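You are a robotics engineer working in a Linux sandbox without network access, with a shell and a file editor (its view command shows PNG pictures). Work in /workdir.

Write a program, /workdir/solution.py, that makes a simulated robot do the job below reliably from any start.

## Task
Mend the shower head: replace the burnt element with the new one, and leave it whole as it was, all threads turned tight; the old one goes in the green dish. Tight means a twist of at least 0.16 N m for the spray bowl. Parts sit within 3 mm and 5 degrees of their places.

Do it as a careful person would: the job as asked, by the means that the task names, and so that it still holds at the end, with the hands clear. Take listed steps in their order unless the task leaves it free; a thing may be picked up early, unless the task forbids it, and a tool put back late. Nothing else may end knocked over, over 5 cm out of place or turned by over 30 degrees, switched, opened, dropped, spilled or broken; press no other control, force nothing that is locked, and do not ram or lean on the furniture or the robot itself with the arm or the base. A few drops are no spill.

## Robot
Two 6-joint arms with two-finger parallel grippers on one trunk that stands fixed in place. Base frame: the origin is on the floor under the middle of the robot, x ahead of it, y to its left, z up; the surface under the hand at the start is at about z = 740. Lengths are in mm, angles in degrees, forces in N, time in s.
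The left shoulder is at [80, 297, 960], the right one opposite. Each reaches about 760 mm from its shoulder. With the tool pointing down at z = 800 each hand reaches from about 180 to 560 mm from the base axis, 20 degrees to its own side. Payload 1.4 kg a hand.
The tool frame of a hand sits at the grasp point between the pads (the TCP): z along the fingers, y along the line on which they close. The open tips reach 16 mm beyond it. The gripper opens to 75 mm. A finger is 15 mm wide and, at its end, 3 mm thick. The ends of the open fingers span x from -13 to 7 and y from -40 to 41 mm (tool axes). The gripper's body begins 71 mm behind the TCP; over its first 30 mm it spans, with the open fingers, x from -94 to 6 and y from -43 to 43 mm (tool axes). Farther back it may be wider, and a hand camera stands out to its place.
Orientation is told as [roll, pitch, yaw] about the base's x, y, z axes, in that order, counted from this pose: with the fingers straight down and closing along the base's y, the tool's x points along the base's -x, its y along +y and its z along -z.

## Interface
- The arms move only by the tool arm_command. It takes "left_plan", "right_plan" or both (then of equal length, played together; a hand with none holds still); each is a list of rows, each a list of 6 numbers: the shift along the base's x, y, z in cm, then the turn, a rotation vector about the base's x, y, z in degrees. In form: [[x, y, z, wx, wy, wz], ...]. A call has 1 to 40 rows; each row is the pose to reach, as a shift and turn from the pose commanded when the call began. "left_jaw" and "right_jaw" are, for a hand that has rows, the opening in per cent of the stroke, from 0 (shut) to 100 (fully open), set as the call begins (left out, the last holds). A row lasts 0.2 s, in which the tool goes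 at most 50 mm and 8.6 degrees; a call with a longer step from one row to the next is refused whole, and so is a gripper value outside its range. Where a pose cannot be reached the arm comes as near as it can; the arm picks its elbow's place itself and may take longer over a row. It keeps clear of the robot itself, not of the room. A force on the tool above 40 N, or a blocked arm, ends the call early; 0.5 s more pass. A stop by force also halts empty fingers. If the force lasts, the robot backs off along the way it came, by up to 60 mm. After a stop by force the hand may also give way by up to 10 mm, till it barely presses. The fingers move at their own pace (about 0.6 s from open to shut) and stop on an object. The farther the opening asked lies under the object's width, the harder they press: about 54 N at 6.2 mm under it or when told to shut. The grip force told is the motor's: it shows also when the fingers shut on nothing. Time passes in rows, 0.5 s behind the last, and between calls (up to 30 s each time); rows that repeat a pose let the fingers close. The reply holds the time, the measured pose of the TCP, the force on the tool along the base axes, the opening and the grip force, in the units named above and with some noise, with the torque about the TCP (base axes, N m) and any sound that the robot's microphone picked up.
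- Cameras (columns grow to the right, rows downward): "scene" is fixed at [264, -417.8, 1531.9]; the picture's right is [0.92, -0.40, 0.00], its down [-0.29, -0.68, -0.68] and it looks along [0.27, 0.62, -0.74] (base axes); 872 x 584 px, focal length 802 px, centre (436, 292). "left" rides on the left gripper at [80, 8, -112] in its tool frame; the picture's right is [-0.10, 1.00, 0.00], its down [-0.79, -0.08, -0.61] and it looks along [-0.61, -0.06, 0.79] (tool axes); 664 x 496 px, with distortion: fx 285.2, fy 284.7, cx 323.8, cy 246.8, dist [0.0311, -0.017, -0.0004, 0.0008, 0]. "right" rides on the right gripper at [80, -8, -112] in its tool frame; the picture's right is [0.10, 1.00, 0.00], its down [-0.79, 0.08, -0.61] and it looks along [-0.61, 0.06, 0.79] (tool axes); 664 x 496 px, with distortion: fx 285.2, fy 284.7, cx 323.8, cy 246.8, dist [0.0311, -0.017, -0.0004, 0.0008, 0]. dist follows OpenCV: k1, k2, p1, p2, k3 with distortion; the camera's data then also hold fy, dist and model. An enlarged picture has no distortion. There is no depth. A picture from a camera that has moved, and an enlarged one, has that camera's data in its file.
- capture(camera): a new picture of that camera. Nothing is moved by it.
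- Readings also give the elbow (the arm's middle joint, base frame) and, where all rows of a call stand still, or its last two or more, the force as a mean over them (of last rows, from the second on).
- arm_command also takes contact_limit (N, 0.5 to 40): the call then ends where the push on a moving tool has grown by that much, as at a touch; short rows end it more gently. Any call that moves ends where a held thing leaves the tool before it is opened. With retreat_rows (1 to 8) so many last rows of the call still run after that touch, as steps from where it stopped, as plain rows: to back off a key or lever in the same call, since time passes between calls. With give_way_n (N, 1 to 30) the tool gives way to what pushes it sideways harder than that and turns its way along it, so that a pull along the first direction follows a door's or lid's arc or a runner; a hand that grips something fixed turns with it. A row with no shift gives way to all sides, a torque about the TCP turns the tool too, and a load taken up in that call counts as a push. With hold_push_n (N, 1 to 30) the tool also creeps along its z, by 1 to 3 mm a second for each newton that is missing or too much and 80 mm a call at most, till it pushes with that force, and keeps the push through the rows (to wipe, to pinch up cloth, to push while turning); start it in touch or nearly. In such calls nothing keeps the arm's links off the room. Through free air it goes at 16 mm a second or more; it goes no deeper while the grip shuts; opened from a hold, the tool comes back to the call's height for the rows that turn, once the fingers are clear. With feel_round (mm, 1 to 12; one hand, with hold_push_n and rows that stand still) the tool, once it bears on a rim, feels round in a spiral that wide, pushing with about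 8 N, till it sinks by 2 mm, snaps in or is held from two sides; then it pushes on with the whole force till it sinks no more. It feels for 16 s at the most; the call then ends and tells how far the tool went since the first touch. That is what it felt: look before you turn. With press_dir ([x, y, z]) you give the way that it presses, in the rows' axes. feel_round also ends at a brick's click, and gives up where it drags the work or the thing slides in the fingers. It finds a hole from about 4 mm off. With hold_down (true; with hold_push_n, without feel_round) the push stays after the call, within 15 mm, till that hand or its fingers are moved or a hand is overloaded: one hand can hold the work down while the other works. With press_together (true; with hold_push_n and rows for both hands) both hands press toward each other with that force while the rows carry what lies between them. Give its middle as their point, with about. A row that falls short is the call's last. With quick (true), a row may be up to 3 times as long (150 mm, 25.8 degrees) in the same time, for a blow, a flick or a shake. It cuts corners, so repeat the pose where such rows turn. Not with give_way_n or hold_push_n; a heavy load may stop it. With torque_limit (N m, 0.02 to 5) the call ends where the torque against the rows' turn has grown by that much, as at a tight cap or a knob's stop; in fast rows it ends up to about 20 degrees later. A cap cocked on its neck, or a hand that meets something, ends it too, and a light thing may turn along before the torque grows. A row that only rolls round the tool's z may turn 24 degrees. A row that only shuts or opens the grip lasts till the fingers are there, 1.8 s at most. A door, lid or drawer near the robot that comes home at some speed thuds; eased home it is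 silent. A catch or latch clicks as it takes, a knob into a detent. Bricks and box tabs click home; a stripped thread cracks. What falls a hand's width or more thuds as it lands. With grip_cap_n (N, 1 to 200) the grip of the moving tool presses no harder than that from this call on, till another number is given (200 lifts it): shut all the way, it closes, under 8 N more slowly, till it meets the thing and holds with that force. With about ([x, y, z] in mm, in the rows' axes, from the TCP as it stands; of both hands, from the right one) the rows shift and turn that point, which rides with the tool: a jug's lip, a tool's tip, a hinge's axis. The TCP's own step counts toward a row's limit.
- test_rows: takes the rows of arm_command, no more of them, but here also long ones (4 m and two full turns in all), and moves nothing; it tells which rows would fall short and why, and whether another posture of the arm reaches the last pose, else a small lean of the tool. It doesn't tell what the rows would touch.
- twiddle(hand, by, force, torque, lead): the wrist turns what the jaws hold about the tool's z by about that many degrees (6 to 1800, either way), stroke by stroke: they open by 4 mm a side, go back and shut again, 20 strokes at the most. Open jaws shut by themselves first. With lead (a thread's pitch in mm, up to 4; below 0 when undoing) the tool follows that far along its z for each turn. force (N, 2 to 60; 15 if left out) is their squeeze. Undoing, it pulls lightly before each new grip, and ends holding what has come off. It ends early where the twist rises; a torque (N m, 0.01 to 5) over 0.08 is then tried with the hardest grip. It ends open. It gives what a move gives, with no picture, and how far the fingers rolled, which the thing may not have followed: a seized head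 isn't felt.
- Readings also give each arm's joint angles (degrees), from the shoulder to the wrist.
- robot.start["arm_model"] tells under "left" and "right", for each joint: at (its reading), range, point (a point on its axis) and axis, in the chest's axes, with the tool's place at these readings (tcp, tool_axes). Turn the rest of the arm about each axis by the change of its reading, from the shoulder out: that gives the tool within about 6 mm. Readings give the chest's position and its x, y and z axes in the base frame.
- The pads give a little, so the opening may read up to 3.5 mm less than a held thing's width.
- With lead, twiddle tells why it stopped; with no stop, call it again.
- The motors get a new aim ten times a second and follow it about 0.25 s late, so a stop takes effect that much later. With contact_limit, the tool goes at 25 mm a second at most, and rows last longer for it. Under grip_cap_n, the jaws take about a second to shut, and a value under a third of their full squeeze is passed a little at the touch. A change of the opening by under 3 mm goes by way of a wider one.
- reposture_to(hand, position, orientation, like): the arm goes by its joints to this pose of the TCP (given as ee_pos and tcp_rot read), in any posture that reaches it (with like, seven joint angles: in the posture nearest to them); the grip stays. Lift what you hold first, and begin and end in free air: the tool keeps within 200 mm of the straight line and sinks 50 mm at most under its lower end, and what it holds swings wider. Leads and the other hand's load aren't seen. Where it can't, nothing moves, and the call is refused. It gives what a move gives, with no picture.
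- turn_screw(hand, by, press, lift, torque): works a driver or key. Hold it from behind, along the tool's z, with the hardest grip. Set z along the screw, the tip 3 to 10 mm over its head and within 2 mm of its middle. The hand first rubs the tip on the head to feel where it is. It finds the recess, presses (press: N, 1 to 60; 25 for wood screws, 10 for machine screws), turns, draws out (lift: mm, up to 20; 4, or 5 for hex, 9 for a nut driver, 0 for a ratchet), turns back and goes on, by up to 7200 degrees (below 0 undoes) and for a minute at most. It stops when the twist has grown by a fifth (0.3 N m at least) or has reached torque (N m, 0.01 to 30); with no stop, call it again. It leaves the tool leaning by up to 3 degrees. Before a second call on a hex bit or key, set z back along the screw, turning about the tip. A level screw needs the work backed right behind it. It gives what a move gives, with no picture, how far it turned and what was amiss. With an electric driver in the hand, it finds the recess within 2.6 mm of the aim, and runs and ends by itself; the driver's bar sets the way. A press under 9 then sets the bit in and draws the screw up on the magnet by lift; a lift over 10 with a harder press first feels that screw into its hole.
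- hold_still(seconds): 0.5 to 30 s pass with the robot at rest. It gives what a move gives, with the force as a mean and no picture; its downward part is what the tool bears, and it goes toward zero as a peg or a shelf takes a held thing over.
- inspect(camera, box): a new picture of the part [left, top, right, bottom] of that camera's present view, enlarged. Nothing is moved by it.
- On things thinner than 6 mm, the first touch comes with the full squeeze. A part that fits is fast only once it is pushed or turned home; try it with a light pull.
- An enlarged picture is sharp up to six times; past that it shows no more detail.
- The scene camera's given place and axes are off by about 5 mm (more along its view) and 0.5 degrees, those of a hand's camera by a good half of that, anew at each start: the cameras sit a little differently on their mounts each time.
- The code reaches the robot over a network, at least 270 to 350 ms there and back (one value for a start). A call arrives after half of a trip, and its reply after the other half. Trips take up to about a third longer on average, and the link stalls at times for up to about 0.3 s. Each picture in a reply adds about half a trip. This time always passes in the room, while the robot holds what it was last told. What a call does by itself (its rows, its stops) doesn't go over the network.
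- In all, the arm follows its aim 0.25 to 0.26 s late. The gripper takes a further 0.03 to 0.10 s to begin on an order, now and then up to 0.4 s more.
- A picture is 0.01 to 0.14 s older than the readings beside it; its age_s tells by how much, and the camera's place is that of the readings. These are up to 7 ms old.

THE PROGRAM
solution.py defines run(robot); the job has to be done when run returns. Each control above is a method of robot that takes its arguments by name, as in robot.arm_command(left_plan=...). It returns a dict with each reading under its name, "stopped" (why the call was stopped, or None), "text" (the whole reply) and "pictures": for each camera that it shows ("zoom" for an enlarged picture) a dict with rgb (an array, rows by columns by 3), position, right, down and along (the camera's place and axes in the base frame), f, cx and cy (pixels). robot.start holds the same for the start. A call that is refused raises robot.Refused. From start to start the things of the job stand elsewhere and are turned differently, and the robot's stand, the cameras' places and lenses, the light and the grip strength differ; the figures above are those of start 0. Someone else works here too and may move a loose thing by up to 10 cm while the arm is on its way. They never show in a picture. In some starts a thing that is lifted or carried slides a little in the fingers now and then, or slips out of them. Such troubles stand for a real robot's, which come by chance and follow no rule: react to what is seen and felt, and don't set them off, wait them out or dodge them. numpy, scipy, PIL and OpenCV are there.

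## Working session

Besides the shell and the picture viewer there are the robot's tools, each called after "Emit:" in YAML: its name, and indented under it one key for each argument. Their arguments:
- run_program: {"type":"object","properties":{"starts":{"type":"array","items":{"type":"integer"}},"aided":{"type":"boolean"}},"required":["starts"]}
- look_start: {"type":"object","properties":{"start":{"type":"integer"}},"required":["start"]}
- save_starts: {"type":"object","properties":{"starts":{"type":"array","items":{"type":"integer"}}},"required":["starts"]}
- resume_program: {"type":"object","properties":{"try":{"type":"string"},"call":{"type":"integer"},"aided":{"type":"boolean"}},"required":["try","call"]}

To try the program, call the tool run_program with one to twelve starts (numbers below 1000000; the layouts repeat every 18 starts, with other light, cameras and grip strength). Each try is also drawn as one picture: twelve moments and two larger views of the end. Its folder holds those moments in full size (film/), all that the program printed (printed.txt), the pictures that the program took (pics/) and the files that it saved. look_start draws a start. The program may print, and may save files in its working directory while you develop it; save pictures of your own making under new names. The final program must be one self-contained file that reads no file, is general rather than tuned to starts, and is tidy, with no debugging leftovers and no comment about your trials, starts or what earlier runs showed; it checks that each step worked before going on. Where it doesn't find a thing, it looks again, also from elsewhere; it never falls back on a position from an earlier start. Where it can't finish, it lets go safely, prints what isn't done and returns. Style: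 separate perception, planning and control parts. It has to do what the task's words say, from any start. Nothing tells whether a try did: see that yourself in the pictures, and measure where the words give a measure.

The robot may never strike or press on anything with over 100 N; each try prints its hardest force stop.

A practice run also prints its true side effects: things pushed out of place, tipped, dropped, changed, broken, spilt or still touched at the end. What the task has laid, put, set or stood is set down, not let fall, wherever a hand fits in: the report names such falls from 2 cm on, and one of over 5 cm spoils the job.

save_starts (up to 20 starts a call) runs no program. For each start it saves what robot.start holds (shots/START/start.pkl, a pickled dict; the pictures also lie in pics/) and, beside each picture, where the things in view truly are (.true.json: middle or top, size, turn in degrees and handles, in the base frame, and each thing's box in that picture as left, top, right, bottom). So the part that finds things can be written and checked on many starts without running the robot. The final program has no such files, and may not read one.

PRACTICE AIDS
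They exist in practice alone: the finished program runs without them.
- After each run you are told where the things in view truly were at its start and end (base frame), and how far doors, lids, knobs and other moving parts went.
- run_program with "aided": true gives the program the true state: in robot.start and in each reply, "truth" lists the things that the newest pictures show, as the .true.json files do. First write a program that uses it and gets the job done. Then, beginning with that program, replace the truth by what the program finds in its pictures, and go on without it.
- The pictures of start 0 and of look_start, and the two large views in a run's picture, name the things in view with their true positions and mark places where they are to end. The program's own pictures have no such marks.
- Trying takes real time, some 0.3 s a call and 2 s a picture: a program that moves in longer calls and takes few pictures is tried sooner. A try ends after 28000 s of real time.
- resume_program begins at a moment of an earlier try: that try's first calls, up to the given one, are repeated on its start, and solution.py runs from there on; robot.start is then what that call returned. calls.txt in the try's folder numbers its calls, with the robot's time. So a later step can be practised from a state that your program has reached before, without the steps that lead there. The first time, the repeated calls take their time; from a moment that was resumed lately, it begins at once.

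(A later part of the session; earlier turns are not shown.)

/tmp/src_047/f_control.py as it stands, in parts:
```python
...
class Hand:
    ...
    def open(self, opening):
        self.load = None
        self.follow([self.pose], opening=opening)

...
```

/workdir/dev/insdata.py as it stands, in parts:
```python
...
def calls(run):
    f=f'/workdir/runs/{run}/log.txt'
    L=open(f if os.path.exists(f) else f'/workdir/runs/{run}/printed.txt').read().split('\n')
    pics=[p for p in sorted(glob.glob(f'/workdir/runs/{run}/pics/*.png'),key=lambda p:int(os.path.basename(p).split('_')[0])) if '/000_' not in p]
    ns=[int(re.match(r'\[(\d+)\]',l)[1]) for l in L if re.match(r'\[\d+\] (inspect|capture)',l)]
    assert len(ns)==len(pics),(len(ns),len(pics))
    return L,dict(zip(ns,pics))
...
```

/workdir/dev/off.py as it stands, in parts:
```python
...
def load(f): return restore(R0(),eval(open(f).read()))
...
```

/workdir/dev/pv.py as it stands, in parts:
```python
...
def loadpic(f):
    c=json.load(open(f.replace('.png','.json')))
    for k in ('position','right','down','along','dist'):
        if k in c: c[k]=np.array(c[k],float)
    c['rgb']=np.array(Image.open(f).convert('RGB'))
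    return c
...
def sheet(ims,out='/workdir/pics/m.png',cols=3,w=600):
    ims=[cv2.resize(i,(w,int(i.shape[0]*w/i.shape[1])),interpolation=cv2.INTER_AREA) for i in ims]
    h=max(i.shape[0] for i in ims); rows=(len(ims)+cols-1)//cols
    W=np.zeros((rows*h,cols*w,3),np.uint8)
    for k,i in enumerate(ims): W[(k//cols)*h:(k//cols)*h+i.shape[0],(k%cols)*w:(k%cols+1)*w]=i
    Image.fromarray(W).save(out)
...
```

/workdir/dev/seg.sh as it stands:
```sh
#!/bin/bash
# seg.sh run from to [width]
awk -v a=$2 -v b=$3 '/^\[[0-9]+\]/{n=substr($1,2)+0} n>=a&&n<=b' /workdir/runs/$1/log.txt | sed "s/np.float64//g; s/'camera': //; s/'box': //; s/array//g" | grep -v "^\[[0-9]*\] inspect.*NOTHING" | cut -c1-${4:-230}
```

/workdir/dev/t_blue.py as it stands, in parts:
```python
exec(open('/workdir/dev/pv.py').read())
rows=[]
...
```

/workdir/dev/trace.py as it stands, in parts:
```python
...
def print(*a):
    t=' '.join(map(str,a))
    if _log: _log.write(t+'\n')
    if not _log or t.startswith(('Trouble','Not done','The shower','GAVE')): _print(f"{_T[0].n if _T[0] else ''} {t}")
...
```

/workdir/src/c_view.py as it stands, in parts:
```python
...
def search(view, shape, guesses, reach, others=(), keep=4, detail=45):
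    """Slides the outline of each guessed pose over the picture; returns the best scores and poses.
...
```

```bash
cd /workdir; cat > /tmp/cams.py <<'E'
import json,glob,re,numpy as np
S={}
for f in glob.glob('/workdir/runs/*/pics/000_scene.json')+glob.glob('/workdir/shots/*/pics/*scene.json'):
    m=re.search(r'start(\d+)',f) or re.search(r'shots/(\d+)',f)
    c=json.load(open(f)); S[int(m[1])]=(np.round(c['position']).astype(int).tolist(),np.round(c['along'],2).tolist(),round(c['f']),f)
for k in sorted(S,key=lambda k:(S[k][0][1])): print(k,k%18,*S[k][:3])
print(len(S))
E
python /tmp/cams.py; ls shots | tr '\n' ' '
```

```text
16 16 [-51, -924, 1966] [0.31, 0.69, -0.65] 802
207 9 [38, -914, 1525] [0.37, 0.78, -0.5] 802
111 3 [49, -896, 1620] [0.4, 0.71, -0.58] 802
49 13 [194, -886, 1610] [0.25, 0.77, -0.58] 802
115 7 [101, -812, 1698] [0.36, 0.68, -0.64] 802
209 11 [245, -773, 1647] [0.22, 0.73, -0.65] 802
104 14 [297, -717, 1439] [0.19, 0.76, -0.62] 802
5 5 [161, -711, 1662] [0.25, 0.73, -0.64] 802
102 12 [148, -705, 1744] [0.26, 0.66, -0.7] 802
201 3 [-56, -684, 1773] [0.45, 0.56, -0.7] 802
14 14 [122, -666, 1408] [0.39, 0.72, -0.57] 802
32 14 [160, -660, 1926] [0.28, 0.51, -0.81] 802
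211 13 [234, -615, 1382] [0.3, 0.78, -0.56] 802
119 11 [301, -612, 1382] [0.22, 0.8, -0.57] 802
220 4 [161, -596, 1875] [0.25, 0.54, -0.8] 802
13 13 [221, -593, 1903] [0.24, 0.54, -0.81] 802
112 4 [309, -589, 1443] [0.18, 0.75, -0.64] 780
120 12 [292, -581, 1386] [0.2, 0.79, -0.57] 785
12 12 [83, -566, 1835] [0.32, 0.56, -0.77] 802
206 8 [346, -565, 1443] [0.19, 0.74, -0.65] 784
47 11 [330, -551, 1475] [0.18, 0.72, -0.67] 802
39 3 [256, -543, 1558] [0.32, 0.6, -0.73] 802
202 4 [155, -540, 1431] [0.39, 0.68, -0.62] 802
116 8 [174, -539, 1387] [0.38, 0.72, -0.58] 802
204 6 [278, -535, 1322] [0.28, 0.82, -0.51] 791
107 17 [156, -523, 1900] [0.25, 0.53, -0.81] 802
42 6 [234, -503, 1347] [0.33, 0.78, -0.53] 802
113 5 [281, -493, 1404] [0.22, 0.77, -0.61] 772
121 13 [237, -492, 1527] [0.3, 0.63, -0.71] 802
118 10 [304, -489, 1481] [0.2, 0.69, -0.69] 781
46 10 [229, -486, 1455] [0.3, 0.69, -0.66] 802
215 17 [201, -478, 1477] [0.37, 0.64, -0.67] 802
123 15 [330, -472, 1503] [0.17, 0.67, -0.72] 778
223 7 [247, -463, 1585] [0.34, 0.55, -0.76] 802
125 17 [276, -462, 1520] [0.23, 0.66, -0.72] 802
18 0 [277, -460, 1496] [0.28, 0.66, -0.7] 802
15 15 [295, -459, 1506] [0.2, 0.66, -0.72] 787
122 14 [265, -454, 1586] [0.35, 0.47, -0.81] 777
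17 17 [177, -448, 1499] [0.32, 0.65, -0.69] 802
114 6 [252, -446, 1436] [0.4, 0.66, -0.63] 802
0 0 [264, -418, 1532] [0.27, 0.62, -0.74] 802
3 3 [298, -411, 1592] [0.22, 0.52, -0.82] 802
4 4 [152, -411, 1550] [0.35, 0.55, -0.75] 802
30 12 [318, -410, 1577] [0.17, 0.59, -0.79] 802
1 1 [238, -401, 1594] [0.31, 0.53, -0.79] 802
53 17 [298, -388, 1591] [0.18, 0.58, -0.79] 802
44 8 [303, -373, 1591] [0.24, 0.53, -0.81] 802
222 6 [188, -368, 1481] [0.37, 0.63, -0.68] 802
40 4 [194, -367, 1600] [0.31, 0.51, -0.8] 802
59 5 [239, -364, 1530] [0.25, 0.62, -0.75] 802
23 5 [296, -349, 1562] [0.18, 0.59, -0.78] 802
216 0 [322, -340, 1614] [0.21, 0.54, -0.82] 790
6 6 [364, -288, 1626] [0.17, 0.51, -0.84] 802
117 9 [53, -208, 2060] [0.35, 0.26, -0.9] 802
105 15 [300, -172, 1691] [0.2, 0.38, -0.9] 779
41 5 [316, -63, 1712] [0.18, 0.32, -0.93] 787
27 9 [277, 122, 1791] [0.16, -0.01, -0.99] 639
8 8 [144, 571, 1619] [0.31, -0.42, -0.85] 608
219 3 [385, 598, 1524] [0.19, -0.68, -0.71] 802
37 1 [197, 603, 1620] [0.36, -0.6, -0.72] 802
11 11 [213, 604, 1628] [0.33, -0.58, -0.75] 802
210 12 [362, 654, 1531] [0.16, -0.67, -0.72] 802
10 10 [320, 659, 1528] [0.23, -0.66, -0.71] 802
205 7 [371, 687, 1475] [0.16, -0.75, -0.64] 794
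7 7 [423, 704, 1463] [0.09, -0.77, -0.64] 794
9 9 [364, 711, 1528] [0.1, -0.7, -0.71] 802
2 2 [240, 723, 1549] [0.33, -0.64, -0.69] 802
221 5 [356, 731, 1510] [0.17, -0.69, -0.7] 802
208 10 [345, 761, 1419] [0.19, -0.78, -0.6] 802
34 16 [325, 773, 1511] [0.14, -0.69, -0.71] 802
214 16 [45, 778, 1372] [0.51, -0.68, -0.52] 802
43 7 [375, 781, 1342] [0.15, -0.84, -0.52] 786
108 0 [404, 792, 1424] [0.18, -0.76, -0.62] 802
51 15 [295, 796, 1347] [0.26, -0.8, -0.54] 802
218 2 [251, 797, 1476] [0.31, -0.73, -0.61] 802
203 5 [75, 803, 1829] [0.36, -0.56, -0.75] 802
213 15 [325, 806, 1343] [0.22, -0.82, -0.54] 802
20 2 [306, 844, 1438] [0.23, -0.75, -0.61] 796
200 2 [359, 866, 1424] [0.17, -0.8, -0.58] 790
106 16 [322, 884, 1373] [0.16, -0.82, -0.55] 802
217 1 [-31, 930, 2265] [0.3, -0.47, -0.83] 802
101 11 [33, 987, 1544] [0.4, -0.76, -0.51] 802
109 1 [-388, 990, 1838] [0.58, -0.59, -0.56] 802
103 13 [-161, 1011, 2156] [0.38, -0.52, -0.77] 802
212 14 [-98, 1065, 2090] [0.34, -0.6, -0.72] 802
110 2 [238, 1101, 1668] [0.23, -0.76, -0.6] 802
86
0 1 10 11 12 13 14 15 16 17 2 3 4 5 6 7 8 9 
```

```bash
cd /workdir; export OMP_NUM_THREADS=1 OPENBLAS_NUM_THREADS=1; cat > /tmp/v1.py <<'E'
exec(open('/workdir/dev/insdata.py').read().split("if __name__")[0])
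ims=[]
for run in ['048_start212','048_start213','048_start214','048_start221','048_start217','048_start218']:
    L,P=calls(run)
    ims.append(loadpic(f'/workdir/runs/{run}/pics/000_scene.png')['rgb'])
    ims.append(loadpic(P[min(P)])['rgb'])
sheet(ims,cols=4,w=480)
E
python /tmp/v1.py; for r in 212 213 221; do echo == $r; dev/seg.sh 048_start$r 0 28 150 | grep -v arm_; done
```

```text
== 212
DROPS {np.str_('remove_bowl'), np.str_('insert_new'), np.str_('remove_chamber')}
##### prepare t=0 undone=0
[3] capture {'scene'}
[5] capture {'left'}
[6] inspect {'left', [0, 100, 248, 285]}
      fit BOWL p=[543.2  48.3 787.9] d=[  8.9 -13.3  -0.1] tilt=[-1.2 -0.2 57.3] yaw=-0.0 share=0.66 n=206
[9] capture {'left'}
[10] inspect {'left', [193, 123, 418, 292]}
      fit BOWL p=[534.9  38.  791.9] d=[-3.3 -1.8  3.9] tilt=[-0.9  1.1 57.3] yaw=0.0 share=0.71 n=235
[13] capture {'right'}
[14] inspect {'right', [189, 194, 361, 322]}
      fit BOWL p=[737.4  -2.2 780.2] d=[ 9.9  3.5 -7.8] tilt=[ 6.4 -2.  56.9] yaw=0.1 share=0.29 n=74
[15] inspect {'right', [236, 97, 481, 280]}
      fit BOWL p=[510.1  23.7 767.2] d=[ 22.8  23.8 -20.8] tilt=[ 3.6  2.4 57.1] yaw=-0.1 share=0.70 n=207
[17] capture {'scene'}
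      TRUE []
    see_dish (False, None, None)
[19] capture {'left'}
      TRUE []
    see_dish (False, None, None)
[22] capture {'left'}
      dish [ 545.  -233.8  756. ] 0.51
      TRUE []
    see_dish (True, ([ 545. , -233.8,  756. ]), None)
[24] capture {'scene'}
[25] inspect {'scene', [412, 229, 557, 326]}
      resting ELEMENT at [ 443.  -127.1  752. ] p=[ 435.7 -108.2  756.7] tilt=[ 0.3  0.4 57.3] share=0.91 n=129
      TRUE [('new element', [433.0, -92.0, 776.0], 23.0, 0)]
    hunt ('new element', ([ 437.7, -112.2,  776.5]), ([ 0.3,  0.4, 57.3]), None)
[26] inspect {'left', [175, 143, 471, 363]}
      fit shape p=[168.7 503.9 956.2] d=[ 2.2  2.1 -4.8] tilt=[  2.1   5.3 -57. ] yaw=-119.2 share=0.95 n=124
[27] inspect {'right', [174, 142, 472, 364]}
      fit shape p=[ 164.9 -502.6  959.5] d=[-1.5 -0.3 -0.6] tilt=[  2.4  -5.6 -57. ] yaw=119.0 share=0.94 n=123
[28] t=90.7 hold left   {'seconds': 0.5} -> p=[166.8, 500.6, 961.2] r=[0.5, -5.6, 60.8] F=[0.5, 0.3, -0.4] Tz=0.05 w=74.9 g=0.0 
=== checkpoint prepare at call 28
##### remove_bowl t=90.7 undone=0
== 213
DROPS {np.str_('refit_chamber'), np.str_('discard_burnt'), np.str_('remove_bowl')}
##### prepare t=0 undone=0
[3] capture {'scene'}
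[4] inspect {'scene', [268, 286, 637, 533]}
      fit BOWL p=[475.  183.1 782.9] d=[  7.3 -18.6  -5.1] tilt=[-0.   0.1 57.3] yaw=0.0 share=0.90 n=345
[5] capture {'scene'}
      dish [471.3 -72.6 756. ] 0.67
      TRUE []
    see_dish (True, ([471.3, -72.6, 756. ]), None)
[6] capture {'scene'}
[7] inspect {'scene', [330, 282, 515, 406]}
      resting ELEMENT at [539.2  60.9 752. ] p=[533.6  73.  742.8] tilt=[-0.6  0.5 57.3] share=0.49 n=106
[8] inspect {'scene', [342, 325, 558, 470]}
      resting ELEMENT at [473.6 189.2 788. ] p=[473.6 189.2 788. ] tilt=[ 0.   0.  57.3] share=0.00 n=0
[10] capture {'left'}
[11] inspect {'left', [53, 116, 197, 223]}
      resting ELEMENT at [521.8  66.  752. ] p=[506.6  81.2 738.7] tilt=[ 1.3 -2.1 57.2] share=0.56 n=103
[12] inspect {'left', [56, 98, 208, 211]}
      resting ELEMENT at [497.1  89.7 752. ] p=[506.8  81.  738.7] tilt=[ 1.3 -2.  57.3] share=0.56 n=98
[13] inspect {'left', [112, 94, 281, 220]}
      resting ELEMENT at [473.6 189.2 788. ] p=[473.6 189.2 788. ] tilt=[ 0.   0.  57.3] share=0.00 n=0
[16] capture {'left'}
[17] inspect {'left', [253, 123, 390, 225]}
      resting ELEMENT at [522.9  83.  752. ] p=[525.7  82.3 748.6] tilt=[ 0.2 -1.6 57.3] share=0.83 n=146
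      TRUE [('new element', [532.0, 87.0, 776.0], 104.0, 0)]
    hunt ('new element', ([523. ,  83.2, 776.5]), ([ 0.2, -1.6, 57.3]), None)
[19] inspect {'left', [174, 142, 471, 363]}
      fit shape p=[168.7 500.9 958.5] d=[ 0.4 -1.4 -1.4] tilt=[  2.3   4.9 -57. ] yaw=-119.5 share=0.96 n=124
[20] inspect {'right', [174, 141, 472, 365]}
      fit shape p=[ 169.  -506.7  955.4] d=[ 6.3 -7.  -4.5] tilt=[  2.1  -4.4 -57.1] yaw=119.8 share=0.98 n=121
[21] t=112.3 hold left   {'seconds': 0.5} -> p=[168.0, 501.4, 959.8] r=[0.4, -5.4, 60.5] F=[1.0, -0.2, 0.5] Tz=0.04 w=75.2 g=0.1 
=== checkpoint prepare at call 21
##### remove_bowl t=112.3 undone=0
[23] inspect {'right', [160, 39, 479, 278]}
      fit shape p=[492.  197.  761.6] d=[18.4  7.8  9.6] tilt=[-4.8  0.6 57.1] yaw=-1.9 share=0.74 n=229
[24] inspect {'right', [236, 111, 388, 224]}
      fit shape p=[471.8 199.4 756.9] d=[-0.  -0.2 -0.1] tilt=[ 0.1  0.1 57.3] yaw=-1.9 share=0.76 n=501
[26] inspect {'left', [42, 0, 582, 403]}
      fit BOWL p=[483.2 190.2 788.6] d=[9.6 1.  0.6] tilt=[-1.9 -0.7 57.3] yaw=-0.0 share=0.79 n=222
      dots p=[483.2 190.  788.7] tilt=[-2.  -0.5] yaw=25.8 share=0.62 n=68
[28] inspect {'left', [131, 0, 510, 283]}
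      fit BOWL p=[479.2 188.9 788. ] d=[ 0.2 -0.2 -0.4] tilt=[ 0.1 -0.2 57.3] yaw=25.8 share=0.71 n=300
      dots p=[479.2 188.9 788.1] tilt=[-0.  -0.1] yaw=25.8 share=0.80 n=83
== 221
DROPS {np.str_('insert_new'), np.str_('remove_chamber'), np.str_('refit_bowl')}
##### prepare t=0 undone=0
[3] capture {'scene'}
[4] inspect {'scene', [271, 309, 623, 545]}
      fit BOWL p=[466.9 237.1 788. ] d=[ 1.1 -3.3 -0. ] tilt=[ 0.6  0.3 57.3] yaw=-0.0 share=0.90 n=346
[5] capture {'scene'}
      dish [466.6 -29.2 756. ] 0.83
      TRUE []
    see_dish (True, ([466.6, -29.2, 756. ]), None)
[6] capture {'scene'}
[7] inspect {'scene', [391, 292, 575, 415]}
      resting ELEMENT at [453.5 103.2 752. ] p=[450.7 136.6 801.8] tilt=[  5.5 -31.2 -47.8] share=0.45 n=85
[8] inspect {'scene', [343, 352, 551, 492]}
      resting ELEMENT at [466.8 237.1 788. ] p=[466.8 237.1 788. ] tilt=[ 0.   0.  57.3] share=0.00 n=0
[10] capture {'left'}
[11] inspect {'left', [105, 68, 270, 191]}
      resting ELEMENT at [461.4 174.5 752. ] p=[484.2 133.8 773.1] tilt=[-25.8  51.1  -0.7] share=0.86 n=153
      TRUE [('new element', [457.0, 153.0, 768.0], -154.0, 90)]
    hunt ('new element', ([476.4, 153.2, 768.3]), ([-25.8,  51.1,  -0.7]), None)
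[13] inspect {'left', [173, 141, 471, 363]}
      fit shape p=[171.5 500.6 958.1] d=[ 3.1 -2.2 -1.6] tilt=[  2.6   5.  -57. ] yaw=-120.5 share=0.94 n=120
[14] inspect {'right', [173, 141, 471, 364]}
      fit shape p=[ 167.  -501.6  960.8] d=[ 2.8 -3.5  0.2] tilt=[  2.2  -4.1 -57.1] yaw=119.6 share=0.95 n=123
[15] t=75.5 hold left   {'seconds': 0.5} -> p=[167.8, 502.1, 959.7] r=[0.3, -5.7, 59.6] F=[0.9, 1.4, 1.0] Tz=-0.01 w=75.1 g=0.0 
=== checkpoint prepare at call 15
##### remove_bowl t=75.5 undone=0
[17] inspect {'right', [158, 37, 481, 278]}
      fit shape p=[480.6 274.  798.4] d=[13.8 36.9 46.4] tilt=[-1.5 -6.5 56.9] yaw=-1.2 share=0.67 n=178
[18] inspect {'right', [240, 140, 390, 252]}
      fit shape p=[475.1 249.5 769.4] d=[ 0.2 -0.3  0.1] tilt=[ 0.   0.1 57.3] yaw=-1.1 share=0.78 n=449
[20] inspect {'left', [36, 0, 569, 399]}
      fit BOWL p=[478.8 240.6 792.1] d=[12.   3.5  4.1] tilt=[-2.2 -0.2 57.3] yaw=-0.0 share=0.78 n=217
      dots p=[478.8 240.5 792.3] tilt=[-2.3 -0. ] yaw=30.4 share=0.68 n=74
[22] inspect {'left', [128, 2, 507, 285]}
      fit BOWL p=[474.  241.7 791.9] d=[-0.1  1.2 -0.1] tilt=[ 0.1 -0.1 57.3] yaw=30.4 share=0.72 n=305
      dots p=[474.  241.7 792.1] tilt=[-0. -0.] yaw=30.6 share=0.77 n=80
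[24] inspect {'left', [122, 4, 499, 286]}
      fit BOWL p=[474.1 242.2 792. ] d=[ 0.1  0.5 -0.1] tilt=[ 0.1 -0.  57.3] yaw=30.6 share=0.76 n=318
      dots p=[474.1 242.3 792.2] tilt=[ 0. -0.] yaw=30.6 share=0.86 n=89
[26] inspect {'left', [115, 8, 503, 298]}
      fit BOWL p=[473.7 240.7 791.9] d=[-0.4 -1.5 -0.3] tilt=[ 0.1 -0.  57.3] yaw=30.6 share=0.77 n=308
      dots p=[473.7 240.7 792. ] tilt=[0. 0.] yaw=30.5 share=0.89 n=92
[28] inspect {'left', [114, 10, 513, 309]}
      fit BOWL p=[474.7 237.7 795.1] d=[ 0.9 -3.1  3. ] tilt=[-0.5  0.3 57.3] yaw=30.5 share=0.77 n=293
      dots p=[474.7 237.7 795.3] tilt=[-0.5  0.4] yaw=30.6 share=0.99 n=97
```

View /workdir/pics/m.png

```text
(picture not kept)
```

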